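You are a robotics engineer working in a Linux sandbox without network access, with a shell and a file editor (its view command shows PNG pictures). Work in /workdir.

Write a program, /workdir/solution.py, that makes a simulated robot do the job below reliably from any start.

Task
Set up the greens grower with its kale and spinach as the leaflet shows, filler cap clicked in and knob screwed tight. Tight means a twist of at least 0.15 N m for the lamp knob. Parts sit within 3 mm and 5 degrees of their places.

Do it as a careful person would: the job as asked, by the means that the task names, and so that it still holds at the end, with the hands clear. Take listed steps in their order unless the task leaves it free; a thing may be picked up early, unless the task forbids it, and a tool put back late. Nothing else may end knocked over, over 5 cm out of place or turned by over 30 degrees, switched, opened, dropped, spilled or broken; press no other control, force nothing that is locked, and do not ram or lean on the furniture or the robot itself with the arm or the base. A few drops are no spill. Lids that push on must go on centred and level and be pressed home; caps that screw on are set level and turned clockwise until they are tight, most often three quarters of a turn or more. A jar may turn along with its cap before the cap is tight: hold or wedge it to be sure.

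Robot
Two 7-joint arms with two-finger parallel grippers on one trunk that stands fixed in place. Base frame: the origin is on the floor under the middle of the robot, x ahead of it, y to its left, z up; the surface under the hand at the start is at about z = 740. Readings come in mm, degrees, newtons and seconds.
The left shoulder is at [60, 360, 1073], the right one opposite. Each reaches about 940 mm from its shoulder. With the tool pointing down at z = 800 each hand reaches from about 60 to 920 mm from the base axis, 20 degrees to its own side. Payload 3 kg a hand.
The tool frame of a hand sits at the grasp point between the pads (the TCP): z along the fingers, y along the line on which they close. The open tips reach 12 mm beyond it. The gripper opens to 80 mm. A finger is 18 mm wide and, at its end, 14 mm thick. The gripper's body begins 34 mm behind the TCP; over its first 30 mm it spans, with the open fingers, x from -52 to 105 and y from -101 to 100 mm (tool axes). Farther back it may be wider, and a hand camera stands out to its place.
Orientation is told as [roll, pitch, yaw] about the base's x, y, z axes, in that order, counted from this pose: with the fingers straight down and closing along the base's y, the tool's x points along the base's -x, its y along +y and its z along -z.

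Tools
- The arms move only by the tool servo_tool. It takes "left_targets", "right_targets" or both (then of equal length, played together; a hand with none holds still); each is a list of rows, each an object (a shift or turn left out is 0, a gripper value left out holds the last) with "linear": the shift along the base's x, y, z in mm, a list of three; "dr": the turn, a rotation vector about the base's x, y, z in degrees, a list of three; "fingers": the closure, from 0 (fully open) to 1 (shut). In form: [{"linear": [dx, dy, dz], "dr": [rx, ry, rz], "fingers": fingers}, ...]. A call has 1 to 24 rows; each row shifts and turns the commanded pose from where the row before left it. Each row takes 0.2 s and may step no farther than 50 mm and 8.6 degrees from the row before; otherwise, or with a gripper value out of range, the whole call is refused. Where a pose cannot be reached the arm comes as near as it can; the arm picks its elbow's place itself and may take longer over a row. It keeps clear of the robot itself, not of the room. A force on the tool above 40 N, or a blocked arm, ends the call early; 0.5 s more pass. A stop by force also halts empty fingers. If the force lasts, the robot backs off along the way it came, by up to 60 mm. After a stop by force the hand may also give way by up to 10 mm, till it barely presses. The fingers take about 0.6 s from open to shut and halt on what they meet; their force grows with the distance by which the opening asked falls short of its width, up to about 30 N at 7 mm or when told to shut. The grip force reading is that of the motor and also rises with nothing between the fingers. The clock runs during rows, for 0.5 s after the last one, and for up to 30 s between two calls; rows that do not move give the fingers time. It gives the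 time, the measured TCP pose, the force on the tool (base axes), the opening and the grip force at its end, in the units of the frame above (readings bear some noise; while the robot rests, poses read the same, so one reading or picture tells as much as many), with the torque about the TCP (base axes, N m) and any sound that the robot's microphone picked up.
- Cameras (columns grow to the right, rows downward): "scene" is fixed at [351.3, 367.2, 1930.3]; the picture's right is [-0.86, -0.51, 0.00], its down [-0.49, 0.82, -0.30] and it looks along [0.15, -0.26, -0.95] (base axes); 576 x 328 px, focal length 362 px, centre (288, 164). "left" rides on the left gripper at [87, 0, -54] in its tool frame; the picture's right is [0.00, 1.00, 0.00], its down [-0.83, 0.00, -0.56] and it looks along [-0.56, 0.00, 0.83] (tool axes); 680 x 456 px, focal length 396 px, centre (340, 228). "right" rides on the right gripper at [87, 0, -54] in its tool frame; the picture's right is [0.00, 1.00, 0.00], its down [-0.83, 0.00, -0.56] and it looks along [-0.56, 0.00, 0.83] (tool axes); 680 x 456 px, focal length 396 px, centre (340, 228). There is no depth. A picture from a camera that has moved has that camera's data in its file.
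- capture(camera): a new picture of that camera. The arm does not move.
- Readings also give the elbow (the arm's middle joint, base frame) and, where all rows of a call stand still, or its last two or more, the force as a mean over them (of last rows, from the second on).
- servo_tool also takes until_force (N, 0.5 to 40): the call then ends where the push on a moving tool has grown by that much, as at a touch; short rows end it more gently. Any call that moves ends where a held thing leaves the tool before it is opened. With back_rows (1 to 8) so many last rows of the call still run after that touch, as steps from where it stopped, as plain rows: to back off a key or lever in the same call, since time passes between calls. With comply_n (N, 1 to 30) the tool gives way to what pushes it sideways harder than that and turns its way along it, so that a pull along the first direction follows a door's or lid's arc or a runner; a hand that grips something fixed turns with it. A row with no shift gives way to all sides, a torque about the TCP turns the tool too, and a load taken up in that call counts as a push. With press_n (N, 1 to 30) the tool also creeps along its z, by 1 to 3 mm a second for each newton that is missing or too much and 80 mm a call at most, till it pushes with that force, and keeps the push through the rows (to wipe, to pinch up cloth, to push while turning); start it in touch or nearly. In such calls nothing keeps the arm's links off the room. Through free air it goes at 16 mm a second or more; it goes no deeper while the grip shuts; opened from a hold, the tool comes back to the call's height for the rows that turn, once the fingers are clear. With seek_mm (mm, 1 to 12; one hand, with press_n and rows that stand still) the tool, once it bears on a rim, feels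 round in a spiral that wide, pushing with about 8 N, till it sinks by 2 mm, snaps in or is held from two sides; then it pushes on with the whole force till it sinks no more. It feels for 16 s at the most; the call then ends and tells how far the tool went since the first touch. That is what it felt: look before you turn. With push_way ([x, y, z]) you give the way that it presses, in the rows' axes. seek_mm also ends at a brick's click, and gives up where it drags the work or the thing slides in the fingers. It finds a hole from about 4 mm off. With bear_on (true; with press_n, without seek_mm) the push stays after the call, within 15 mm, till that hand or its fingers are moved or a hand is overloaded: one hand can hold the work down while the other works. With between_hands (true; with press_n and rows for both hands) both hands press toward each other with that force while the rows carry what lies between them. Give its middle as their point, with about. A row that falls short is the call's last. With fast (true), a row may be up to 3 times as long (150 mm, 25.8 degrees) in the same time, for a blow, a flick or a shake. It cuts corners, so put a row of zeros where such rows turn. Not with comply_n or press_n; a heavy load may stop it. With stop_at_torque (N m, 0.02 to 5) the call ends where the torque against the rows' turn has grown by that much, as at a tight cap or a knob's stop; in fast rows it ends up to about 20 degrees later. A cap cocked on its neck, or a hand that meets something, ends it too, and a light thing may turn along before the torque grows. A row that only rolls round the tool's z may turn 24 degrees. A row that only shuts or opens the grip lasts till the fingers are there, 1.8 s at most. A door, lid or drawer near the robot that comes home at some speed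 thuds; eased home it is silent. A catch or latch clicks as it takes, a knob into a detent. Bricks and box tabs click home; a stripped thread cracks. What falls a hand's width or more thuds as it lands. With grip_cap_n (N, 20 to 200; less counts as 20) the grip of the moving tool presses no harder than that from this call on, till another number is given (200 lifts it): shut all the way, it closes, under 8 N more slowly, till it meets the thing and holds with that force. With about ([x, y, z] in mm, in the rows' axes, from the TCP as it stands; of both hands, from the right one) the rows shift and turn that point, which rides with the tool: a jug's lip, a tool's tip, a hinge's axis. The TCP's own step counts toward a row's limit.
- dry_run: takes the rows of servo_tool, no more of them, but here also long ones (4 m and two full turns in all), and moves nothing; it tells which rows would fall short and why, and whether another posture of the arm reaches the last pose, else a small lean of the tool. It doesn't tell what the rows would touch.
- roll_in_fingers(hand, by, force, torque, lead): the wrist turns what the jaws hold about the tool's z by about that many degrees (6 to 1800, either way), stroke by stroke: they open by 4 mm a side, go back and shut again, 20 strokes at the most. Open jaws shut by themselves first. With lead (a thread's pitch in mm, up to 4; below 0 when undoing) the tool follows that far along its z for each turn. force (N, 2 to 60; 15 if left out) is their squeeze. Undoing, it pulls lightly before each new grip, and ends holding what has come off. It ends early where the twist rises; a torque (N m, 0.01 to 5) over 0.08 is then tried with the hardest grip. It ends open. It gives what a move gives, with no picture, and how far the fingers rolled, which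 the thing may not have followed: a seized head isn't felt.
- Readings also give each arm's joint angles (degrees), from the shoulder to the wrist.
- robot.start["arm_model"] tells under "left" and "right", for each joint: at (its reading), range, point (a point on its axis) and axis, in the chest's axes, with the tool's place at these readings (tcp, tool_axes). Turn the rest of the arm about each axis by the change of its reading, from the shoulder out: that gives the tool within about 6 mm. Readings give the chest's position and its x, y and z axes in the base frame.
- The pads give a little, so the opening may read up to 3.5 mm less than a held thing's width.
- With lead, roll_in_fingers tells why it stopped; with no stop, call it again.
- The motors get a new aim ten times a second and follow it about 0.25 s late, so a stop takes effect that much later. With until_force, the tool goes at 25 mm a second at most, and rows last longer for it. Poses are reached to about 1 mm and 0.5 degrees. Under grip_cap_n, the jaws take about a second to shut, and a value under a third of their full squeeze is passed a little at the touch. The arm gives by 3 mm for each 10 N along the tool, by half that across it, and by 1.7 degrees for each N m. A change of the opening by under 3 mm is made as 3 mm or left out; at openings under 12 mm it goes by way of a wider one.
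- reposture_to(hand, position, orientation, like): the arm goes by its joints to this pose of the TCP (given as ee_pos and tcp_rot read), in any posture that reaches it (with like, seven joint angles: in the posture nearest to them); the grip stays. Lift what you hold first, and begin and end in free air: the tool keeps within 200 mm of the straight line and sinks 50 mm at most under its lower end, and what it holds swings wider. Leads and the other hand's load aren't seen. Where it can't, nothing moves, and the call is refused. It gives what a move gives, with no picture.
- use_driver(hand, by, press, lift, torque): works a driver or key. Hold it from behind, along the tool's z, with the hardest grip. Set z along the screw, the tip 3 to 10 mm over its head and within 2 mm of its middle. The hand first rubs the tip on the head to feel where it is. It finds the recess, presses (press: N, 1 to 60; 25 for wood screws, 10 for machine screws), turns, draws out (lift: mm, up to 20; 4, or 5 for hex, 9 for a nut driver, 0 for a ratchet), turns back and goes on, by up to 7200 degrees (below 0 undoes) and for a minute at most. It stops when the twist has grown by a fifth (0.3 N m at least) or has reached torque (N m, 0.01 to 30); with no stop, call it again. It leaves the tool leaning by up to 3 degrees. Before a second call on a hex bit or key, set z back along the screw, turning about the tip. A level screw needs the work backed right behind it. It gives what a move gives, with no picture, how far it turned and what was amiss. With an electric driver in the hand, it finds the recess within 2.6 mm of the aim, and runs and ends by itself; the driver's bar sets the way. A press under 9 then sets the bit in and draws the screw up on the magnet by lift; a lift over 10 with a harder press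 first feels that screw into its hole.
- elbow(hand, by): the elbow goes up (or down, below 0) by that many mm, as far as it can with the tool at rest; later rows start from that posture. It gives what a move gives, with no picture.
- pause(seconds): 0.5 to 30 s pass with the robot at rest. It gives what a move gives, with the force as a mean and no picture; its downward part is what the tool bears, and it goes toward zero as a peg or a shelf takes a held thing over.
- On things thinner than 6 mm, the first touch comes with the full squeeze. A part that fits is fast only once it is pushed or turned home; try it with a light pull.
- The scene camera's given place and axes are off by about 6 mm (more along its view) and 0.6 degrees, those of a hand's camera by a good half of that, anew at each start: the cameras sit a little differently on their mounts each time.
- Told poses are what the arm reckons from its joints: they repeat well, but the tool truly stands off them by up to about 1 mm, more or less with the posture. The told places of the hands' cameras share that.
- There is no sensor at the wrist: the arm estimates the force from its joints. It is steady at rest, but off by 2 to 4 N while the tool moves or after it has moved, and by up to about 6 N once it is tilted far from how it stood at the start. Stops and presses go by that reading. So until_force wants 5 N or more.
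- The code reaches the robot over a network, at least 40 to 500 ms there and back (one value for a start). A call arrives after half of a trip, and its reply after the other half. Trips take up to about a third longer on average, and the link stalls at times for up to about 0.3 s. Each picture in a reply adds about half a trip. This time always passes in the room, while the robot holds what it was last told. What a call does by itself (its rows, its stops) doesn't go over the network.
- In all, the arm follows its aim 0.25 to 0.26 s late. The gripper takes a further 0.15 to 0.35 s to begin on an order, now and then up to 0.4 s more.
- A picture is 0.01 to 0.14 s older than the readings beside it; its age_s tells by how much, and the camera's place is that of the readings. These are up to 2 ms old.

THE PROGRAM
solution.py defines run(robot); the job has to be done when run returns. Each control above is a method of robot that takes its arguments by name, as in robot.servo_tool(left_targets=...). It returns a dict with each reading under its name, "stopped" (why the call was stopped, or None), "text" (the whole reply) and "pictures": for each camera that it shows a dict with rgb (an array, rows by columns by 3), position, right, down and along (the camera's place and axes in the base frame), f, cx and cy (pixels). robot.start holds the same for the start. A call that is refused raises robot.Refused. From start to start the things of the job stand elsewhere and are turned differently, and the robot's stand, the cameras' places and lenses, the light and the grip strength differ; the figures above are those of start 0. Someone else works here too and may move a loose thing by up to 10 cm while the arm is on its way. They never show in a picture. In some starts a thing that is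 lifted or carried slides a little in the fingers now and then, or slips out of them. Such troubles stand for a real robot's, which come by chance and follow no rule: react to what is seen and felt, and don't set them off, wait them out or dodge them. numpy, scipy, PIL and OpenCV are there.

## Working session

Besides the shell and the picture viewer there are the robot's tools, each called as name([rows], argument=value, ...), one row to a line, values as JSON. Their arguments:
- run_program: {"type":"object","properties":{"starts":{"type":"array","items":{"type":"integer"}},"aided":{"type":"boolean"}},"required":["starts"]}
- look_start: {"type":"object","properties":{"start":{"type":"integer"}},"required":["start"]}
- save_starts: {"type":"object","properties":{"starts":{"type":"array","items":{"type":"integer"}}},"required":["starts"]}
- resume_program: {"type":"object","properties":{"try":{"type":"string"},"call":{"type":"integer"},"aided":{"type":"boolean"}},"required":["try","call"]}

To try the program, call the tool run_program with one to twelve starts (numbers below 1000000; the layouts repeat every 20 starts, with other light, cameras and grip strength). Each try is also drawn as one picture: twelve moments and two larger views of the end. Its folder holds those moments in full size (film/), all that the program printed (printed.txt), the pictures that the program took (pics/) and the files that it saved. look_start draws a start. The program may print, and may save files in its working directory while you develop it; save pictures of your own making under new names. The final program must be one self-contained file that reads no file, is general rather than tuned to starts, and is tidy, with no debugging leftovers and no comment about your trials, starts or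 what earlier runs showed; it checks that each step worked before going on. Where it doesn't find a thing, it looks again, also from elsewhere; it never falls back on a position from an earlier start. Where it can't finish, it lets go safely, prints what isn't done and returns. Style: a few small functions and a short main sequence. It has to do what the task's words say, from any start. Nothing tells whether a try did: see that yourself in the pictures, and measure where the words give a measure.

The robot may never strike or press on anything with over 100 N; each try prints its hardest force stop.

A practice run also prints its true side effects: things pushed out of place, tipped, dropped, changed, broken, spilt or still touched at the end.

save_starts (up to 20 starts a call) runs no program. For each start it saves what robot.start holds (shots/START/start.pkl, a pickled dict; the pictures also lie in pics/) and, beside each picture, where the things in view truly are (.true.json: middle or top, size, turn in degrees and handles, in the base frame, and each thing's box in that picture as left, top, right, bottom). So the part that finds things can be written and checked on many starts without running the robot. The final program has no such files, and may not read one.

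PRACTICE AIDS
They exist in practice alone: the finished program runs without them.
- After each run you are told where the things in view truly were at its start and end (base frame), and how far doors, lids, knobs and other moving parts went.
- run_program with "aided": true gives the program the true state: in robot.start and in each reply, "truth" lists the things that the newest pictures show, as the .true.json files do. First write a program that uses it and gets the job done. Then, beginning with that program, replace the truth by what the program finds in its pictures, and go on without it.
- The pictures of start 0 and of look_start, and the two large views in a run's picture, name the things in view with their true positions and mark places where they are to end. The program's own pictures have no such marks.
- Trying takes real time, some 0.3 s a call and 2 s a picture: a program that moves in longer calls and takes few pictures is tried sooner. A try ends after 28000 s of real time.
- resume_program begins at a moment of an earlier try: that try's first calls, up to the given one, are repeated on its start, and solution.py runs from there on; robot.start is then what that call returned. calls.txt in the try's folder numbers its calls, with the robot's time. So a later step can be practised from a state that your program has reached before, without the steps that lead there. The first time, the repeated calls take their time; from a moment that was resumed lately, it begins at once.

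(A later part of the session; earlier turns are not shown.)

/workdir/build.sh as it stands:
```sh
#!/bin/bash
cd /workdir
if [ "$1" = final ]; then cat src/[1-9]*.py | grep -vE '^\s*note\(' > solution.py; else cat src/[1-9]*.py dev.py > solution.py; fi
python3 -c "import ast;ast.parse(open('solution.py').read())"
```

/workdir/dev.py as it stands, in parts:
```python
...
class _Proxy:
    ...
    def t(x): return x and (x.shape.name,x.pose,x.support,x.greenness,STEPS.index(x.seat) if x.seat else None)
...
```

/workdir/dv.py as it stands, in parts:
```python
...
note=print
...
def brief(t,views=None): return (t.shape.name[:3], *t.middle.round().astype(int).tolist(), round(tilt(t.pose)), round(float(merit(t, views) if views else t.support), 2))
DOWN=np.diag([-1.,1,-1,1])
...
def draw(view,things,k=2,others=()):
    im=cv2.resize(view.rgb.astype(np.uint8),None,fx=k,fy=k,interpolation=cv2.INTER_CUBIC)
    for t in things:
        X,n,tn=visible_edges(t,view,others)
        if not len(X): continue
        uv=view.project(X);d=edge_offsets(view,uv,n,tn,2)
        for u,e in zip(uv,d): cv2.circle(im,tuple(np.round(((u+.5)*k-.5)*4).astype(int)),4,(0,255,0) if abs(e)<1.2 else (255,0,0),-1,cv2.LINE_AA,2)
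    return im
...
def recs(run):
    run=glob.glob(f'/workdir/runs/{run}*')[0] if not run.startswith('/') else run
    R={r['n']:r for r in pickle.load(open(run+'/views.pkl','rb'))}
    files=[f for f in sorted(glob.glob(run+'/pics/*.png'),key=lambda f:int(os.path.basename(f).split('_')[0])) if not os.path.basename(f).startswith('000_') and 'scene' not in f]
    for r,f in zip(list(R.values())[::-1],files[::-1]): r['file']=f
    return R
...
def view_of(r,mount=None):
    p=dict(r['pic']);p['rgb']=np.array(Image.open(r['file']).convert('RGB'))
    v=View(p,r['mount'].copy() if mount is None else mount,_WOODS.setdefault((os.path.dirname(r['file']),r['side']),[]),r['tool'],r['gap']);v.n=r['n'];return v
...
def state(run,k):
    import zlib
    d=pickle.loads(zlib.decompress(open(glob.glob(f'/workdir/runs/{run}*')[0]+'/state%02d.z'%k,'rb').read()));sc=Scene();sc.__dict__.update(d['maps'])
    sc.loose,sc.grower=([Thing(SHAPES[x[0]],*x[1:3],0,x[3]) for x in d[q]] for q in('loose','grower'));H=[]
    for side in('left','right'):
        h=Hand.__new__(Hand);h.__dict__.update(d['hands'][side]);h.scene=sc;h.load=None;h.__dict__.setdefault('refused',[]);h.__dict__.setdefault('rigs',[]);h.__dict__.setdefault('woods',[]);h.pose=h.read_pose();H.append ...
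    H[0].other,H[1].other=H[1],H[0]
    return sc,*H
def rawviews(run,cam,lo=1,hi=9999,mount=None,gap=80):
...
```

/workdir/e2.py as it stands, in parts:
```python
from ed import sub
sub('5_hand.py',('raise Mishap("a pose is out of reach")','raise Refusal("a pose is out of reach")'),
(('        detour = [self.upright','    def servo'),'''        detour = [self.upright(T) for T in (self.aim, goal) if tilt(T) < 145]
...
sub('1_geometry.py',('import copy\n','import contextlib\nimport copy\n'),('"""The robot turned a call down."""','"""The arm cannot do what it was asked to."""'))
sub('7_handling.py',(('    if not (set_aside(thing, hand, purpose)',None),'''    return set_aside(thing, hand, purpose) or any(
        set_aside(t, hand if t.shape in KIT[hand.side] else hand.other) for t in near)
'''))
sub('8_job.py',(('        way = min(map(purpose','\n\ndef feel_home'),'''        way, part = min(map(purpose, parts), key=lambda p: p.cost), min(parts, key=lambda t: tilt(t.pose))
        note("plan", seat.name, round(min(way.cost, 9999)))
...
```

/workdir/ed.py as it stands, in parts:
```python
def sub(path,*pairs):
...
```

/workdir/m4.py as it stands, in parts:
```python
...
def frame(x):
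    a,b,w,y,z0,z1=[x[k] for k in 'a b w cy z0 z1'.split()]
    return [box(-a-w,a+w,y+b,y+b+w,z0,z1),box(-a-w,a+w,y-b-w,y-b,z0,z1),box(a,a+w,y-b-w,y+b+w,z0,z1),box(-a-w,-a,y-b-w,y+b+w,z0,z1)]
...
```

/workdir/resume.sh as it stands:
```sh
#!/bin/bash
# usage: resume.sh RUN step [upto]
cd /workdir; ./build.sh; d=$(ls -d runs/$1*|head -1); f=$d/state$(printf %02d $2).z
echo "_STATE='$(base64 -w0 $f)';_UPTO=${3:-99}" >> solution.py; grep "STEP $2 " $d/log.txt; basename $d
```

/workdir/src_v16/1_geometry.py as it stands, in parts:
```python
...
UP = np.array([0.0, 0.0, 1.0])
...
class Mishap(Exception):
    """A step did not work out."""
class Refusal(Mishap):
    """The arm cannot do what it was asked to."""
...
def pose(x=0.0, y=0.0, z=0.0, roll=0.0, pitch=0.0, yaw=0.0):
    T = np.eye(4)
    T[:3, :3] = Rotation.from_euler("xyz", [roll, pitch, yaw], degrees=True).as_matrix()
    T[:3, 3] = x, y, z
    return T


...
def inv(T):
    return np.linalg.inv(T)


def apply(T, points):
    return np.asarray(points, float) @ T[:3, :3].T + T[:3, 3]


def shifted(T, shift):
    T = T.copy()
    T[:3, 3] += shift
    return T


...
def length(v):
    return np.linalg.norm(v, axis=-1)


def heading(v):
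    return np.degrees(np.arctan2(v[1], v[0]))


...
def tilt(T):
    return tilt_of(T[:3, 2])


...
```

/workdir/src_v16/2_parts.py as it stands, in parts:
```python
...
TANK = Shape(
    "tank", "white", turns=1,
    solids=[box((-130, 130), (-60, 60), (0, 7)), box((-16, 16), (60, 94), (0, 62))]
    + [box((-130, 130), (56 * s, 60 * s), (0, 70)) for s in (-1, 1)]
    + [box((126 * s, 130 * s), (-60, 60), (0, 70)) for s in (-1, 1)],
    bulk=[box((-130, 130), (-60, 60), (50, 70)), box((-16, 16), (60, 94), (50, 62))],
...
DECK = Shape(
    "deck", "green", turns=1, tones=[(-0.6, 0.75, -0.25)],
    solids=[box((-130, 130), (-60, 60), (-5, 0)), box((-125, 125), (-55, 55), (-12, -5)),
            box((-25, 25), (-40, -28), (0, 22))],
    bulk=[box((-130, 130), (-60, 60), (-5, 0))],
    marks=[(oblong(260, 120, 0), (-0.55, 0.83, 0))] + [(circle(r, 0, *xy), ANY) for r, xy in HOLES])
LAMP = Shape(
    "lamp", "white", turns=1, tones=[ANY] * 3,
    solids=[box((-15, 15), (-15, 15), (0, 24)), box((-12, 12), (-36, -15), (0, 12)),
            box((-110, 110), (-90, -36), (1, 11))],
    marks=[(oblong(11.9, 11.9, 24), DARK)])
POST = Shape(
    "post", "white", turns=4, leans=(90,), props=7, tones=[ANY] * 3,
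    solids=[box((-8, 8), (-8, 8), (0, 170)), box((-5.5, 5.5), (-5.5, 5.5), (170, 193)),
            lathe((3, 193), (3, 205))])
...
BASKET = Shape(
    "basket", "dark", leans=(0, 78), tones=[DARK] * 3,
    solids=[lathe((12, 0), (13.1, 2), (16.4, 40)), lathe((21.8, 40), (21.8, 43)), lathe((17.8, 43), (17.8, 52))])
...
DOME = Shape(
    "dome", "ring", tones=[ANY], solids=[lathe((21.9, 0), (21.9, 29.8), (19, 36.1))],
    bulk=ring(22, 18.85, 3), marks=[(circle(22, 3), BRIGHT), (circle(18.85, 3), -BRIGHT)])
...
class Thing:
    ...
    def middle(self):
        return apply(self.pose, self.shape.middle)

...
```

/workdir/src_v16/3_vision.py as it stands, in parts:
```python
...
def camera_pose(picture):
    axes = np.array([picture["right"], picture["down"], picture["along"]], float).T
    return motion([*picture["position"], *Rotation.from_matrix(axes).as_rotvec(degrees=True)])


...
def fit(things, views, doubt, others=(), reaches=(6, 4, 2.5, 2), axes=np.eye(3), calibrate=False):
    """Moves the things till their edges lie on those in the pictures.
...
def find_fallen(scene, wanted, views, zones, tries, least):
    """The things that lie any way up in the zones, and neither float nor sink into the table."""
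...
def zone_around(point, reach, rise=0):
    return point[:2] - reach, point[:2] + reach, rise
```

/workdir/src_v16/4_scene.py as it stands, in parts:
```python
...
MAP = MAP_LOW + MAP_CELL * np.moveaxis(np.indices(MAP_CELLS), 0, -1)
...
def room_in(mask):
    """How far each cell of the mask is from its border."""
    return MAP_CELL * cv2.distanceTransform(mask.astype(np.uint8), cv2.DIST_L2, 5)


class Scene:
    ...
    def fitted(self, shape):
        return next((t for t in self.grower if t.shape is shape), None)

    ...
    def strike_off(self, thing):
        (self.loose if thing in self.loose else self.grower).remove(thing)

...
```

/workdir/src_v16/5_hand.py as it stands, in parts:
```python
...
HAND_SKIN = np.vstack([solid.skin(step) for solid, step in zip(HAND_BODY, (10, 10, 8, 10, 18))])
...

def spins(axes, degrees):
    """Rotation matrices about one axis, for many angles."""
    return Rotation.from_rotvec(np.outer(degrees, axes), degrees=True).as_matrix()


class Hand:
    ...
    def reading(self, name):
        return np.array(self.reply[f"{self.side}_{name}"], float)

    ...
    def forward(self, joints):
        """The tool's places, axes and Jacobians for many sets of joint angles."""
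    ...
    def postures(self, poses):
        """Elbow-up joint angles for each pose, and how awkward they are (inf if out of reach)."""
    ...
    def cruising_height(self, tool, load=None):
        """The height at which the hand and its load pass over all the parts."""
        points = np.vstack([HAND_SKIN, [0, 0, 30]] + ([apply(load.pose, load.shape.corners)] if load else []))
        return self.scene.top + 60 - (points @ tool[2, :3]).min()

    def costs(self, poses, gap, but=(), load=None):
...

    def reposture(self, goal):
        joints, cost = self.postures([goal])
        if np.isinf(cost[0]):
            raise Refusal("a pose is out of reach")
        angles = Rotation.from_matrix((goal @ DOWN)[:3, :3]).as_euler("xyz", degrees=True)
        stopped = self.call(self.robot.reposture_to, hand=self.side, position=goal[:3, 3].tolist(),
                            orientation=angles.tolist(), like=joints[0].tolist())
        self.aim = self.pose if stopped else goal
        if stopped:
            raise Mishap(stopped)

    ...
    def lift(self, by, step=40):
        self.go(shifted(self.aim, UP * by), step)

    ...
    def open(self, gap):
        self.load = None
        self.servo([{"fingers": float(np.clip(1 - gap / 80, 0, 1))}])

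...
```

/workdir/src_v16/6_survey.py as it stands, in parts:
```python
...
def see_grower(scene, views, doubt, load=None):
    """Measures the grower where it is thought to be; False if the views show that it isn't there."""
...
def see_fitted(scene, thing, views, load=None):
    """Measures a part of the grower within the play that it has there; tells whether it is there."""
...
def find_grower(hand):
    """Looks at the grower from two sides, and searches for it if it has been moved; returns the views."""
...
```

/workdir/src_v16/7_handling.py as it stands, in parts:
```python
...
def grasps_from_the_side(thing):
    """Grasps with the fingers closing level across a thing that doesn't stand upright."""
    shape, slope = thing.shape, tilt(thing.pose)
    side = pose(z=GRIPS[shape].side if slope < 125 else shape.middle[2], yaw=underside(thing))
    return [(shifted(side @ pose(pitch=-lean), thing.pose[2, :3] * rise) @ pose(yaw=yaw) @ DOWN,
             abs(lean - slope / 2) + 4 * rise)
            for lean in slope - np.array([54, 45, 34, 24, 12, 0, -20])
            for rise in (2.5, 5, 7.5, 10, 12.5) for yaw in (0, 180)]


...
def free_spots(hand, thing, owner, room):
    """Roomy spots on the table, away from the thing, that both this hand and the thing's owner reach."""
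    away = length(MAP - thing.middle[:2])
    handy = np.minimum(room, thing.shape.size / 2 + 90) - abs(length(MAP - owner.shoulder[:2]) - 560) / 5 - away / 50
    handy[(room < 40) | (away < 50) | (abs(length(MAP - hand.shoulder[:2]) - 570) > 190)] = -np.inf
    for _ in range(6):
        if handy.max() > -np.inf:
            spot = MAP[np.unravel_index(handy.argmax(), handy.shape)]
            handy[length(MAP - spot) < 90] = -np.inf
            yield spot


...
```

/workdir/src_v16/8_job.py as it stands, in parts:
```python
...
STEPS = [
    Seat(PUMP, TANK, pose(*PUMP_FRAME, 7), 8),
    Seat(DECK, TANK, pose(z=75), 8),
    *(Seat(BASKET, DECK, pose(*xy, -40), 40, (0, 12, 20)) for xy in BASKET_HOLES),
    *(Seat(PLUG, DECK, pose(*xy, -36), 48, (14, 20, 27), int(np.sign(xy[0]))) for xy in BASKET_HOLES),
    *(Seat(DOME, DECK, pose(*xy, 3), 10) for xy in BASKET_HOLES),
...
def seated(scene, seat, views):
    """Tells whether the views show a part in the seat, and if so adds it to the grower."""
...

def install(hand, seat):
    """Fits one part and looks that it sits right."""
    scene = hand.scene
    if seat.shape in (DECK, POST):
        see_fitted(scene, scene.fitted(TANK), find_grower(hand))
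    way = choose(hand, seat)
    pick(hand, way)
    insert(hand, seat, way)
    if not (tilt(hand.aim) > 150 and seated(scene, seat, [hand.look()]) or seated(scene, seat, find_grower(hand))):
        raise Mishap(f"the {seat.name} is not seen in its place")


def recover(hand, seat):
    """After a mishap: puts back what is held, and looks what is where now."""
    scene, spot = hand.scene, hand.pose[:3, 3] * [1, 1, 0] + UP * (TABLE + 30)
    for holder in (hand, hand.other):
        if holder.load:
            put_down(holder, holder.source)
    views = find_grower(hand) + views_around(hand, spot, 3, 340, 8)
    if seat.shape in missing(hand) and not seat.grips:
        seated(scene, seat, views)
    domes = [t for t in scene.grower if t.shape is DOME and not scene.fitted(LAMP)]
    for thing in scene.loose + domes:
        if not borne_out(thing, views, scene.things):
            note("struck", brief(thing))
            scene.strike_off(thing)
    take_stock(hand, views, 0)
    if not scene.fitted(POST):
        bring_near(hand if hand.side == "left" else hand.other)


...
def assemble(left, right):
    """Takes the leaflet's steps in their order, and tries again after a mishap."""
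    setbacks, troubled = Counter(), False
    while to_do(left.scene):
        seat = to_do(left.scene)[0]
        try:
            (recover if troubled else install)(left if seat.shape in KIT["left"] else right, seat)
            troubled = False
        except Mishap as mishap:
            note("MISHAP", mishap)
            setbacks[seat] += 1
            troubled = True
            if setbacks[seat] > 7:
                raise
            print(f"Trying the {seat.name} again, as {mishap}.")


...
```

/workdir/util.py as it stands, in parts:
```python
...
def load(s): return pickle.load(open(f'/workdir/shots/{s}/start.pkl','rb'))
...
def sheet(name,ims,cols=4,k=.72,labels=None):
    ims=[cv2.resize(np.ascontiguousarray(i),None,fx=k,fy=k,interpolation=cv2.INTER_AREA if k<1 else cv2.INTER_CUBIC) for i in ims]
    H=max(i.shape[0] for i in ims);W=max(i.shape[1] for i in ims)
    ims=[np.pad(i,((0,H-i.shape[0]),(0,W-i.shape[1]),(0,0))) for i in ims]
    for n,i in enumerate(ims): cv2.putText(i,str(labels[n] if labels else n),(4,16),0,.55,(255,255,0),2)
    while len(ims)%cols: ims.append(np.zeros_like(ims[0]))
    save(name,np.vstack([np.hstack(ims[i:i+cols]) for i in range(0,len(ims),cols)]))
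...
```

```bash
cd /workdir && cat > d4.py <<'EOF'
from dv import *
mount=np.array([-0.4,-1.54,1.49,-0.42,-0.03,-0.21])
V={v.n:v for v in rawviews('029_start119','right',215,440,mount)}
sc,L,R=state('032_start119',5)
sc.loose=[t for t in sc.loose if t.shape is not BASKET]
ims=[]
for group,close in (((235,237,239),244),((264,266,268),272),((286,288,290),295),((308,310,313),317),((421,423,425),429)):
    vs=[V[n] for n in group]
    f=find_fallen(sc,{BASKET:1},vs,[zone_around(np.array([373,116,760.]),60)],(3,20),0.2)[0]
    print(group,brief(f,vs),'head',round(heading(f.pose[:3,2]),1),'flange',apply(f.pose,[0,0,42]).round(1))
    b=f.pose.copy()
    fit([f],[V[close]],(4,4,.6,2,2,4),sc.things,reaches=(12,8,5,3,2))
    T=V[close].tool if hasattr(V[close],'tool') else None
    p=json.load(open(f'runs/029_start119/pics/{close}_right.json'));st=load(0)
    T=camera_pose(p)@inv(camera_pose(st['pictures']['right']))@pose(*st['right_ee_pos'],*st['right_tcp_rot'])@DOWN
    print('   close',brief(f,[V[close]]),round(f.support,2),'head',round(heading(f.pose[:3,2]),1),'flange',apply(f.pose,[0,0,42]).round(1),'tool',T[:3,3].round(1),'tilt',round(180-tilt(T)),'zhead',round(heading(T[:3,2])),'x',T[:3,0].round(2))
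    ims.append(draw(V[close],[f],2)[100:700,380:980])
sheet('a',ims,3,1,[244,272,295,317,429])
EOF
python3 d4.py
```

```text
(235, 237, 239) ('bas', 389, 115, 758, 78, 0.79) head 175.7 flange [373.5 115.9 761.5]
   close ('bas', 388, 115, 758, 77, 0.95) 0.99 head 175.8 flange [372.7 116.  761.7] tool [372.  116.  823.4] tilt 45 zhead -5 x [ 0.71 -0.05  0.71]
(264, 266, 268) ('bas', 382, 120, 758, 78, 0.78) head 176.0 flange [366.1 121.4 761.1]
   close ('bas', 382, 120, 758, 78, 0.9) 0.99 head 176.0 flange [366.3 121.3 761.1] tool [365.7 120.4 833.8] tilt 12 zhead -3 x [-0.98  0.07 -0.21]
(286, 288, 290) ('bas', 385, 121, 758, 78, 0.85) head 177.7 flange [369.1 121.5 761.5]
   close ('bas', 385, 121, 758, 77, 0.9) 0.99 head 177.6 flange [369.2 121.6 761.4] tool [366.7 120.1 833.8] tilt 12 zhead -4 x [-0.98  0.07 -0.21]
(308, 310, 313) ('bas', 390, 127, 758, 78, 0.84) head -166.4 flange [375.3 123.2 761.5]
   close ('bas', 391, 127, 758, 78, 0.87) 0.97 head -166.5 flange [375.5 123.6 761.5] tool [369.4 120.6 834. ] tilt 12 zhead -3 x [-0.98  0.04 -0.21]
(421, 423, 425) ('bas', 378, 125, 758, 76, 0.8) head -155.6 flange [363.9 118.2 762.2]
   close ('bas', 378, 125, 758, 77, 0.85) 1.0 head -155.7 flange [363.7 118.2 761.6] tool [364.1 117.6 828.7] tilt 24 zhead 24 x [-0.83 -0.37 -0.41]
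```

View /workdir/v/a.png

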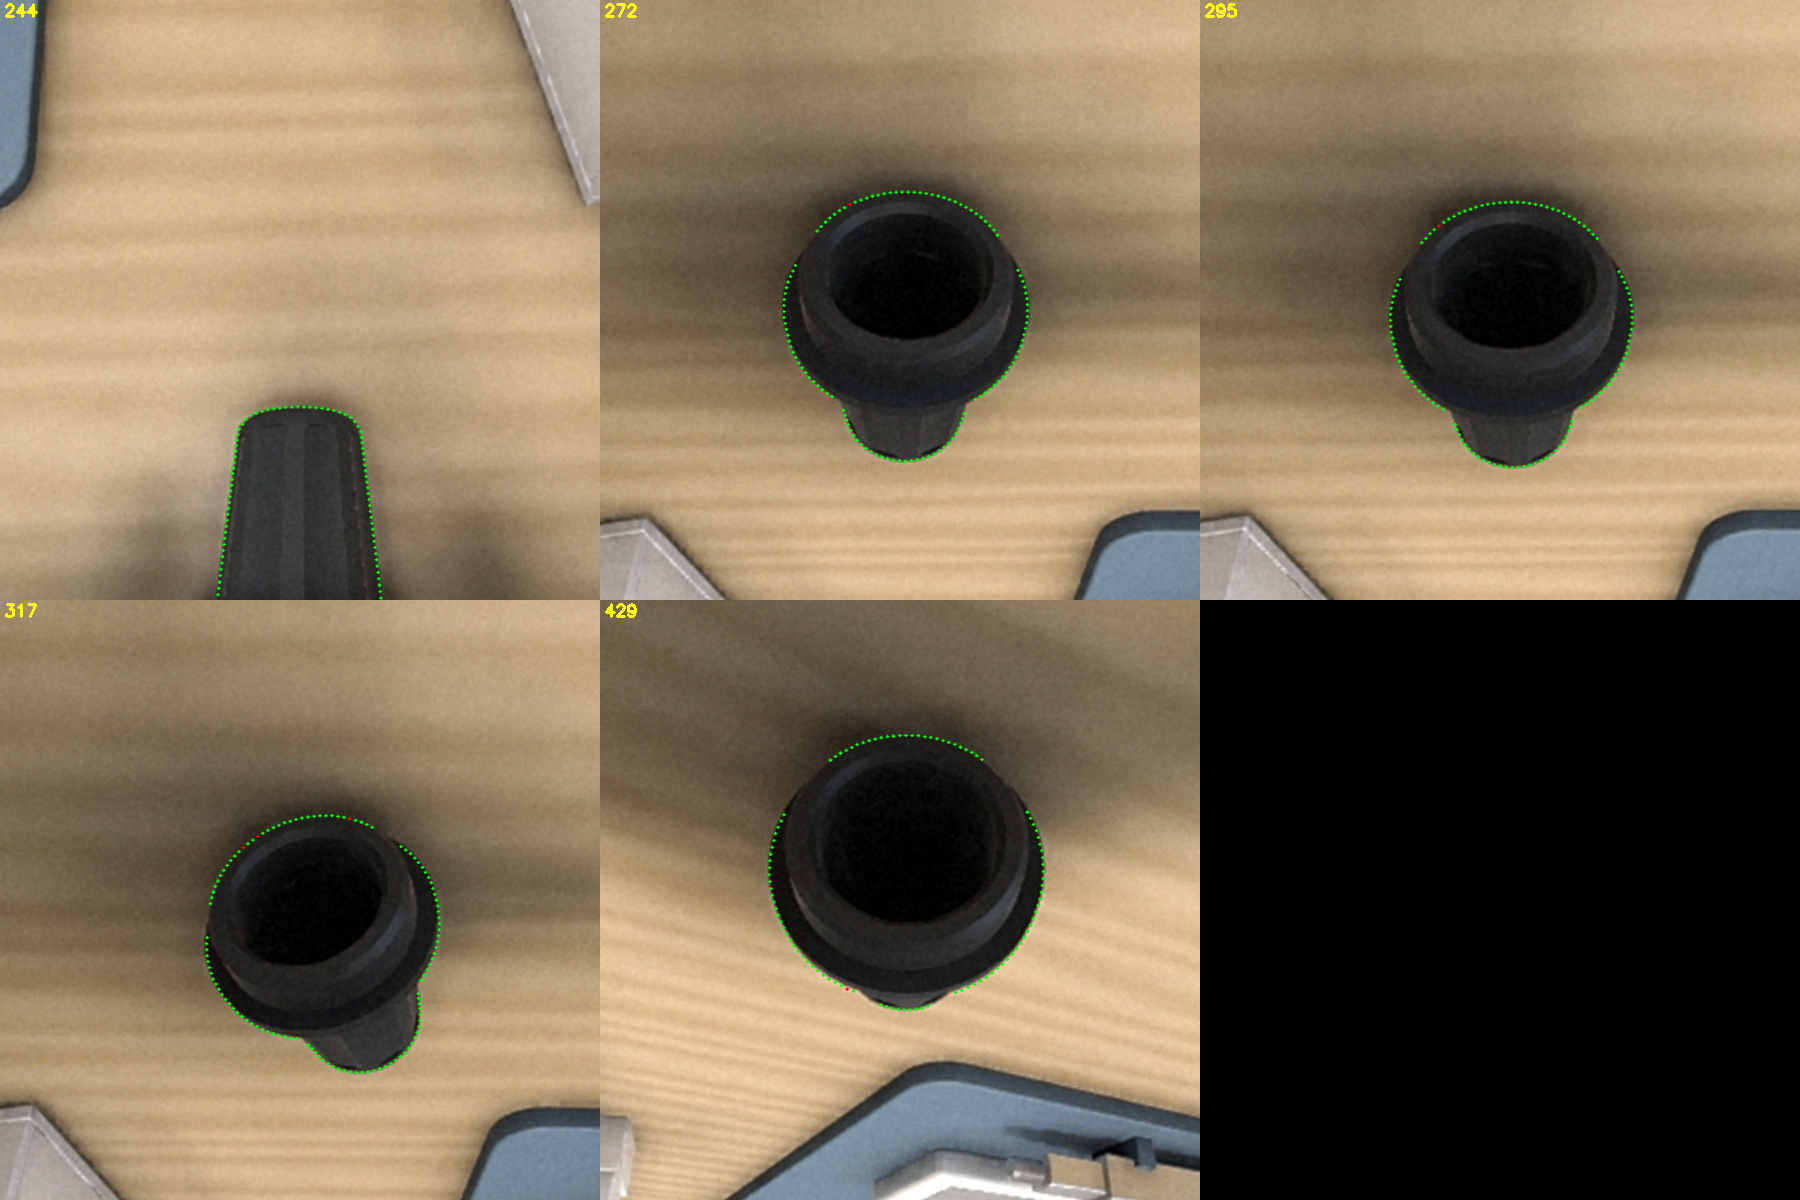

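```bash
cd /workdir && cat > d5.py <<'EOF'
import glob,re,os
tot=0;runs=0
for d in sorted(glob.glob('runs/0*')):
    if not os.path.exists(d+'/log.txt'): continue
    L=open(d+'/log.txt').read().split('\n');k=None;calls=[];runs+=1
    for i,l in enumerate(L):
        if 'grip_cap_n' in l: k=l;calls=[];tot+=1
        elif re.match(r'\d+\s+#\d+ (servo|repos)',l): calls.append(l)
        if 'MISHAP' in l and 'slipped' in l:
            z0=re.search(r'\} \[.*?, .*?, (.*?)\]',k)[1];z1=re.search(r'\} \[.*?, .*?, (.*?)\]',calls[-1])[1] if calls else ''
            print(d[5:],l.split('MISHAP the ')[1][:10],len(calls),calls[-1].split()[2] if calls else '',z0,z1,re.search(r' g .*',k)[0],'->',re.search(r' g .*',calls[-1])[0][:90] if calls else '')
print(runs,tot)
EOF
python3 d5.py; grep -h "grip_cap" runs/032_start119/log.txt | sed 's/.*} //' | cut -c1-90 | head -8
```

```text
012_start43 pump slipp 6 repos 783.0 925.0  g 43.4 35.1   ->  g 0.0 27.6  
013_start49 dome slipp 3 repos 764.6 946.2  g 42.9 18.4   ->  g 29.7 0.0 STOP stopped (right hand): the held thing left the tool heard: thud / stopped 
013_start49 post slipp 2 servo 765.5 936.9  g 15.8 27.8   ->  g 0.0 19.0 STOP row 4 (left hand): the held thing left the tool heard: thud
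013_start50 deck slipp 2 servo 774.0 920.6  g 12.0 41.1   ->  g 0.0 32.0 STOP row 3 (left hand): the held thing left the tool 
013_start50 post slipp 1 servo 765.8 796.1  g 15.6 40.5   ->  g 6.0 0.0  
016_start62 pump slipp 26 servo 783.6 814.7  g 43.4 31.8   ->  g 33.4 0.0 STOP row 3 (right hand): the held thing left the tool 
016_start64 pump slipp 3 repos 783.7 926.6  g 43.5 28.1   ->  g 19.1 0.0 STOP stopped (right hand): the held thing left the tool heard: thud / stopped 
019_start66 plug slipp 1 servo 766.1 787.9  g 23.8 17.1   ->  g 0.0 7.1 STOP row 3 (right hand): the held thing left the tool 
019_start68 pump slipp 3 repos 773.7 914.2  g 34.0 28.2   ->  g 3.3 0.0 STOP stopped (right hand): the held thing left the tool heard: thud / stopped (
022_start72 plug slipp 1 servo 757.1 787.0  g 24.0 19.8   ->  g 16.1 0.1 STOP row 3 (right hand): the held thing left the tool 
022_start77 pump slipp 2 servo 777.8 908.4  g 43.5 28.0   ->  g 0.0 21.7 STOP row 4 (right hand): the held thing left the tool 
027_start81 pump slipp 4 servo 783.2 813.3  g 43.4 43.3   ->  g 8.1 0.1 STOP row 3 (right hand): the held thing left the tool heard: thud
027_start83 deck slipp 1 servo 774.4 804.1  g 12.2 22.5   ->  g 0.0 17.4 STOP row 3 (left hand): the held thing left the tool 
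027_start83 post slipp 2 servo 773.4 914.1  g 15.6 23.0   ->  g 0.0 18.6 STOP row 4 (left hand): the held thing left the tool 
027_start83 lamp slipp 1 servo 773.1 803.1  g 30.0 22.9   ->  g 0.0 18.4 STOP row 3 (left hand): the held thing left the tool 
027_start84 pump slipp 4 servo 783.3 819.3  g 43.4 44.9   ->  g 0.0 34.5 STOP row 3 (right hand): the held thing left the tool 
027_start85 lamp slipp 2 servo 773.3 940.9  g 30.0 37.0   ->  g 0.0 28.3 STOP row 4 (left hand): the held thing left the tool heard: thud
52 649
[762.1, -132.3, 783.0] [-0.1, 0.1, -0.1] F [-1.2, -1.5, -1.0] g 43.5 28.8  
[683.2, 301.5, 774.2] [0.0, 0.1, -94.9] F [-0.3, -0.1, 1.5] g 12.0 28.3  
[542.1, -276.4, 804.8] [0.1, -0.1, 9.2] F [-0.6, -1.3, -0.7] g 35.1 27.9  
[542.1, -203.9, 804.9] [-0.1, 0.0, 20.4] F [-1.2, -0.9, -1.4] g 34.2 27.9  
[541.9, -132.8, 805.1] [0.0, 0.2, 21.1] F [-1.7, 0.4, -0.9] g 34.2 28.2  
[386.5, -160.6, 796.9] [-0.1, -0.1, 30.4] F [-1.2, -1.1, -1.6] g 35.5 28.1  
[600.7, -298.4, 796.9] [-0.1, -0.1, 10.0] F [-0.7, -0.8, -1.1] g 23.9 18.6  
[612.9, -110.3, 797.4] [0.1, -0.1, 48.1] F [-1.4, -1.7, -0.5] g 24.1 16.7  
```

```bash
cd /workdir && cat ed.py && python3 - <<'EOF'
from ed import sub
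sub('5_hand.py',
('''def spins(axes, degrees):''','''def outline(load):
    """Points of the hand and its load, in the tool frame."""
    return np.vstack([HAND_SKIN, [0, 0, 30]] + ([apply(load.pose, load.shape.corners)] if load else []))


def spins(axes, degrees):'''),
('''        points = np.vstack([HAND_SKIN, [0, 0, 30]] + ([apply(load.pose, load.shape.corners)] if load else []))
        return self.scene.top + 60 - (points @ tool[2, :3]).min()
''','''        return self.scene.top + 60 - (outline(load) @ tool[2, :3]).min()
'''),
('''    def reposture(self, goal):
        joints, cost = self.postures([goal])
        if np.isinf(cost[0]):
            raise Refusal("a pose is out of reach")
''','''    def headroom(self, joints):
        """By how much the hand and its load clear all the parts on the way to these joint angles."""
        tip, R, _ = self.forward(np.linspace(self.reading("joint angles"), joints, 12))
        return (tip[:, 2] + outline(self.load) @ R[:, 2].T).min() - self.scene.top

    def reposture(self, goal):
        """Goes to the goal by the joints, or to above it if the way would sag too low."""
        joints, cost = self.postures([goal])
        rise = 45 - self.headroom(joints[0])
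        if rise > 10 and cost[0] < np.inf:
            note("sag", round(rise))
            self.lift(rise)
            goal = shifted(goal, UP * rise)
            joints, cost = self.postures([goal])
        if np.isinf(cost[0]):
            raise Refusal("a pose is out of reach")
'''))
sub('7_handling.py',
('abs(lean - slope / 2) + 4 * rise)','abs(lean - slope / 2) + (0.4 if shape.turns else 2.5) * rise ** 2)'),
('''    """Roomy spots on the table, away from the thing, that both this hand and the thing's owner reach."""
    away = length(MAP - thing.middle[:2])
    handy = np.minimum(room, thing.shape.size / 2 + 90) - abs(length(MAP - owner.shoulder[:2]) - 560) / 5 - away / 50
''','''    """Roomy spots, away from the thing and the table's edge, that both this hand and the thing's owner reach."""
    away, inland = length(MAP - thing.middle[:2]), room_in(hand.scene.wood | hand.scene.mat | hand.scene.leaflet)
    handy = np.minimum(room, thing.shape.size / 2 + 90) + np.minimum(inland, 200) / 2
    handy -= abs(length(MAP - owner.shoulder[:2]) - 560) / 5 + away / 50
'''))
sub('8_job.py',
('''def install(hand, seat):
    """Fits one part and looks that it sits right."""
    scene = hand.scene
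    if seat.shape in (DECK, POST):
        see_fitted(scene, scene.fitted(TANK), find_grower(hand))
''','''def check_domes(scene, views):
    """Strikes off the domes that no longer sit in their places; tells whether all still do."""
    domes = [t for t in scene.grower if t.shape is DOME and not scene.fitted(LAMP)]
    sitting = 0
    for dome in domes:
        scene.strike_off(dome)
        sitting += seated(scene, dome.seat, views)
    return sitting == len(domes)


def install(hand, seat):
    """Fits one part and looks that it sits right."""
    scene = hand.scene
    if seat.shape in (DECK, POST, LAMP):
        views = find_grower(hand)
        see_fitted(scene, scene.fitted(TANK), views)
        if not check_domes(scene, views):
            raise Mishap("a dome has left its place")
'''),
('''    domes = [t for t in scene.grower if t.shape is DOME and not scene.fitted(LAMP)]
    for thing in scene.loose + domes:
''','''    check_domes(scene, views)
    for thing in list(scene.loose):
'''),
('setbacks[seat] > 7','setbacks[seat] > 9'))
EOF
cat > d6.py <<'EOF'
from dv import *
import re,sys
for d in sorted(glob.glob('runs/032*')+glob.glob('runs/027*')+glob.glob('runs/02[2-6]*')):
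    if not os.path.exists(d+'/state17.z') or not os.path.exists(d+'/views.pkl'): continue
    run=d[5:];R=recs(run);log=open(d+'/log.txt').read()
    for k,pat in ((16,r'STEP 16.*?fit tank \[(\d+), (\d+)\]'),(17,r'STEP 16.*fit post \[(\d+), (\d+)\][^\n]*\n[^\n]*seated post')):
        m=re.search(pat,log,re.S)
        if not m: continue
        sc,L,H=state(run,17)
        vs=[view_of(R[int(n)]) for n in m.groups()]
        if k==16: sc.grower.pop()
        see_grower(sc,vs,4)
        for t,s in zip(sc.grower[1:],STEPS): t.seat=s
        out=[];note=lambda *a: out.append('%s %.0f %.2f %.2f'%(a[2].round().astype(int),*a[3:]))
        import dv;dv.note=note
        print(run,k,check_domes(sc,vs),' | '.join(out))
EOF
python3 d6.py
```

```text
def sub(path,*pairs):
    path='/workdir/src/'+path if '/' not in path else path
    s=open(path).read()
    for a,b in pairs:
        if isinstance(a,tuple):
            i=s.index(a[0]);j=s.index(a[1],i) if a[1] else len(s);s=s[:i]+b+s[j:]
        else:
            assert s.count(a)==1,(path,a,s.count(a));s=s.replace(a,b)
    open(path,'w').write(s)
022_start108 16 True [0 0 0] 0 0.67 0.68 | [ 0 -1  0] 0 0.76 0.74 | [0 0 0] 0 0.79 0.81 | [-1 -1  0] 0 0.84 0.94
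022_start108 17 True [0 0 0] 0 0.62 0.69 | [-1 -1  1] 0 0.78 0.74 | [0 1 1] 0 0.80 0.81 | [-1 -1  0] 0 0.91 0.93
022_start71 16 True [0 0 0] 0 0.85 0.71 | [-1  0  0] 0 0.83 0.74 | [0 0 0] 0 0.88 0.86 | [0 1 0] 0 0.92 0.89
022_start71 17 True [0 0 0] 0 0.88 0.73 | [-1  0  0] 0 0.91 0.57 | [0 0 0] 0 0.92 0.88 | [0 1 0] 0 0.96 0.91
022_start72 16 True [-1  0  0] 0 0.96 0.83 | [0 0 0] 0 0.87 0.80 | [0 0 0] 0 0.87 0.76 | [ 0 -1  0] 0 0.86 0.75
022_start72 17 True [-1  0  0] 0 0.95 0.83 | [0 0 0] 0 0.85 0.80 | [0 0 0] 0 0.84 0.76 | [ 0 -1  0] 0 0.84 0.74
022_start73 16 True [0 0 0] 0 0.79 0.70 | [0 0 1] 0 0.80 0.73 | [0 0 0] 0 0.82 0.76 | [0 0 0] 0 0.91 0.79
022_start73 17 True [0 0 1] 0 0.75 0.71 | [0 0 0] 0 0.74 0.74 | [0 0 0] 0 0.80 0.77 | [0 0 0] 0 0.89 0.77
022_start74 16 True [-1  0  0] 0 0.72 0.72 | [0 1 0] 0 0.76 0.75 | [0 0 0] 0 0.79 0.74 | [0 0 0] 0 0.73 0.72
022_start74 17 True [-1  0  0] 0 0.65 0.73 | [0 1 0] 0 0.77 0.76 | [0 0 0] 0 0.81 0.76 | [0 0 0] 0 0.74 0.74
022_start75 16 True [0 0 0] 0 0.84 0.84 | [1 0 0] 0 0.81 0.83 | [0 0 0] 0 0.80 0.86 | [ 0 -1  0] 0 0.84 0.80
022_start75 17 True [0 0 0] 0 0.85 0.67 | [1 0 0] 0 0.85 0.82 | [0 0 1] 0 0.80 0.75 | [ 0 -1  0] 0 0.84 0.68
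022_start76 16 True [0 0 0] 0 0.93 0.81 | [0 0 0] 0 0.92 0.78 | [ 0 -1  0] 0 0.87 0.79 | [0 0 0] 0 0.79 0.72
022_start76 17 True [0 0 0] 0 0.88 0.76 | [0 0 0] 0 0.98 0.78 | [ 0 -1  0] 0 0.91 0.81 | [0 0 0] 0 0.91 0.76
022_start77 16 True [-1  0  0] 0 0.86 0.75 | [ 0 -1  0] 0 0.82 0.77 | [0 0 0] 0 0.86 0.81 | [0 0 0] 0 0.91 0.83
022_start77 17 True [-1  0  0] 0 0.83 0.64 | [ 0 -1  0] 0 0.78 0.76 | [0 0 0] 0 0.88 0.81 | [0 0 0] 0 0.92 0.81
026_start77 16 True [-1  0  0] 0 0.86 0.74 | [ 0 -1  0] 0 0.80 0.76 | [0 0 0] 0 0.88 0.80 | [0 0 0] 0 0.87 0.82
026_start77 17 True [-1  0  0] 0 0.88 0.64 | [ 0 -1  0] 0 0.80 0.77 | [0 0 0] 0 0.90 0.81 | [0 0 0] 0 0.93 0.83
027_start80 16 True [-1  0  0] 0 0.84 0.69 | [1 0 0] 0 0.82 0.75 | [0 0 0] 0 0.86 0.79 | [0 1 0] 0 0.95 0.85
027_start80 17 True [-1  0  0] 0 0.86 0.59 | [1 0 0] 0 0.75 0.65 | [0 0 0] 0 0.90 0.80 | [0 0 0] 0 0.96 0.85
027_start81 16 True [-1  0  0] 0 0.79 0.71 | [0 1 0] 0 0.87 0.75 | [0 0 0] 0 0.88 0.74 | [-1  0  0] 0 0.89 0.77
027_start81 17 True [-1  0  0] 0 0.76 0.72 | [0 1 0] 0 0.83 0.76 | [0 0 0] 0 0.88 0.75 | [-1  0  0] 0 0.90 0.77
027_start83 16 True [0 0 0] 0 0.87 0.72 | [0 0 0] 0 0.87 0.77 | [0 0 0] 0 0.84 0.77 | [0 0 0] 0 0.89 0.91
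027_start83 17 True [0 0 0] 0 0.84 0.75 | [0 0 0] 0 0.86 0.78 | [0 0 0] 0 0.85 0.78 | [0 0 0] 0 0.90 0.88
027_start84 16 True [0 0 0] 0 0.95 0.88 | [-1  0  0] 0 0.84 0.78 | [-1  0  0] 0 0.90 0.73 | [ 0 -1  0] 0 0.87 0.73
027_start84 17 True [0 0 0] 0 0.95 0.86 | [-1  0  0] 0 0.83 0.65 | [0 0 0] 0 0.90 0.73 | [0 0 0] 0 0.88 0.75
027_start85 16 True [0 0 0] 0 0.90 0.86 | [0 1 0] 0 0.87 0.77 | [-1 -1  0] 0 0.86 0.74 | [0 0 0] 0 0.90 0.71
027_start85 17 True [0 0 0] 0 0.92 0.87 | [0 1 0] 0 0.86 0.78 | [0 0 0] 0 0.82 0.74 | [0 0 0] 0 0.80 0.73
032_start111 16 True [0 0 0] 0 0.81 0.70 | [0 0 0] 0 0.89 0.75 | [0 0 0] 0 0.88 0.80 | [-1  0  0] 0 0.89 0.87
032_start111 17 False [0 0 0] 0 0.75 0.71 | [0 0 0] 0 0.82 0.77 | [0 0 0] 0 0.41 0.11 | [-1  0  0] 0 0.89 0.86
032_start119 16 True [0 0 0] 0 0.93 0.82 | [0 0 0] 0 0.83 0.84 | [ 0 -1  0] 0 0.85 0.80 | [0 0 0] 0 0.83 0.84
032_start119 17 True [0 0 0] 0 0.94 0.75 | [0 0 0] 0 0.86 0.70 | [ 0 -1  0] 0 0.87 0.81 | [0 0 0] 0 0.89 0.76
```

```bash
cd /workdir && ./resume.sh 032_start111 17
```

```text
666 STEP 17 lamp after call 447
032_start111
```

resume_program(try="032_start111", call=447)

```text
start 111: the program ran to its end; ended at 3538 s after 851 calls; force stops 0; side effects: none; picture: runs/033_start111/film.png
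truly, at the start (base frame, mm): grower tank middle [619.0, 170.0, 775.0], turned 156.0 degrees; water pump middle [813.0, -32.0, 771.0], turned -90.0 degrees; planting deck middle [768.0, 462.0, 765.0], turned -97.0 degrees; net basket middle [593.0, -32.0, 774.0], turned -90.0 degrees; kale plug middle [667.0, -176.0, 773.0], turned -90.0 degrees; clear dome middle [744.0, -8.0, 767.0], turned 6.0 degrees; net basket middle [593.0, -104.0, 774.0], turned -90.0 degrees; kale plug middle [676.0, -47.0, 773.0], turned 106.0 degrees; clear dome middle [776.0, -107.0, 767.0], turned -49.0 degrees; net basket middle [593.0, -176.0, 774.0], turned -90.0 degrees; spinach plug middle [667.0, -248.0, 773.0], turned -90.0 degrees; clear dome middle [741.0, -176.0, 767.0], turned -90.0 degrees; spinach plug middle [660.0, -133.0, 773.0], turned 153.0 degrees; clear dome middle [720.0, -297.0, 765.0], turned 8.0 degrees; water gauge middle [813.0, -248.0, 784.0], turned -90.0 degrees; lamp post middle [557.0, 492.0, 763.0], turned 48.0 degrees
truly, at the end (base frame, mm): grower tank middle [553.0, 141.0, 775.0], turned 146.0 degrees; planting deck middle [563.0, 157.0, 820.0], turned 146.0 degrees; net basket middle [629.0, 92.0, 801.0], turned -75.0 degrees; kale plug middle [577.0, 125.0, 804.0], turned -102.0 degrees; clear dome middle [526.0, 139.0, 841.0], turned -21.0 degrees; net basket middle [528.0, 158.0, 801.0], turned -84.0 degrees; kale plug middle [629.0, 93.0, 804.0], turned 117.0 degrees; clear dome middle [628.0, 92.0, 837.0], turned -65.0 degrees; net basket middle [578.0, 126.0, 801.0], turned -102.0 degrees; spinach plug middle [477.0, 192.0, 804.0], turned -52.0 degrees; clear dome middle [578.0, 126.0, 837.0], turned 6.0 degrees; net basket middle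 [477.0, 192.0, 801.0], turned 153.0 degrees; spinach plug middle [528.0, 158.0, 804.0], turned 173.0 degrees; clear dome middle [477.0, 192.0, 837.0], turned 105.0 degrees; water gauge middle [647.0, 141.0, 795.0], turned -54.0 degrees; lamp post middle [520.0, 91.0, 863.0], turned 56.0 degrees
Trying the lamp again, as a dome has left its place.
Trying the dome again, as no dome is in sight.
Trying the dome again, as no dome is in sight.
Trying the dome again, as no dome is in sight.
Trying the dome again, as no dome is in sight.
Trying the dome again, as no dome is in sight.
Trying the dome again, as no dome is in sight.
Trying the dome again, as no dome is in sight.
Trying the dome again, as no dome is in sight.
Trying the dome again, as no dome is in sight.
stopped no dome is in sight
```

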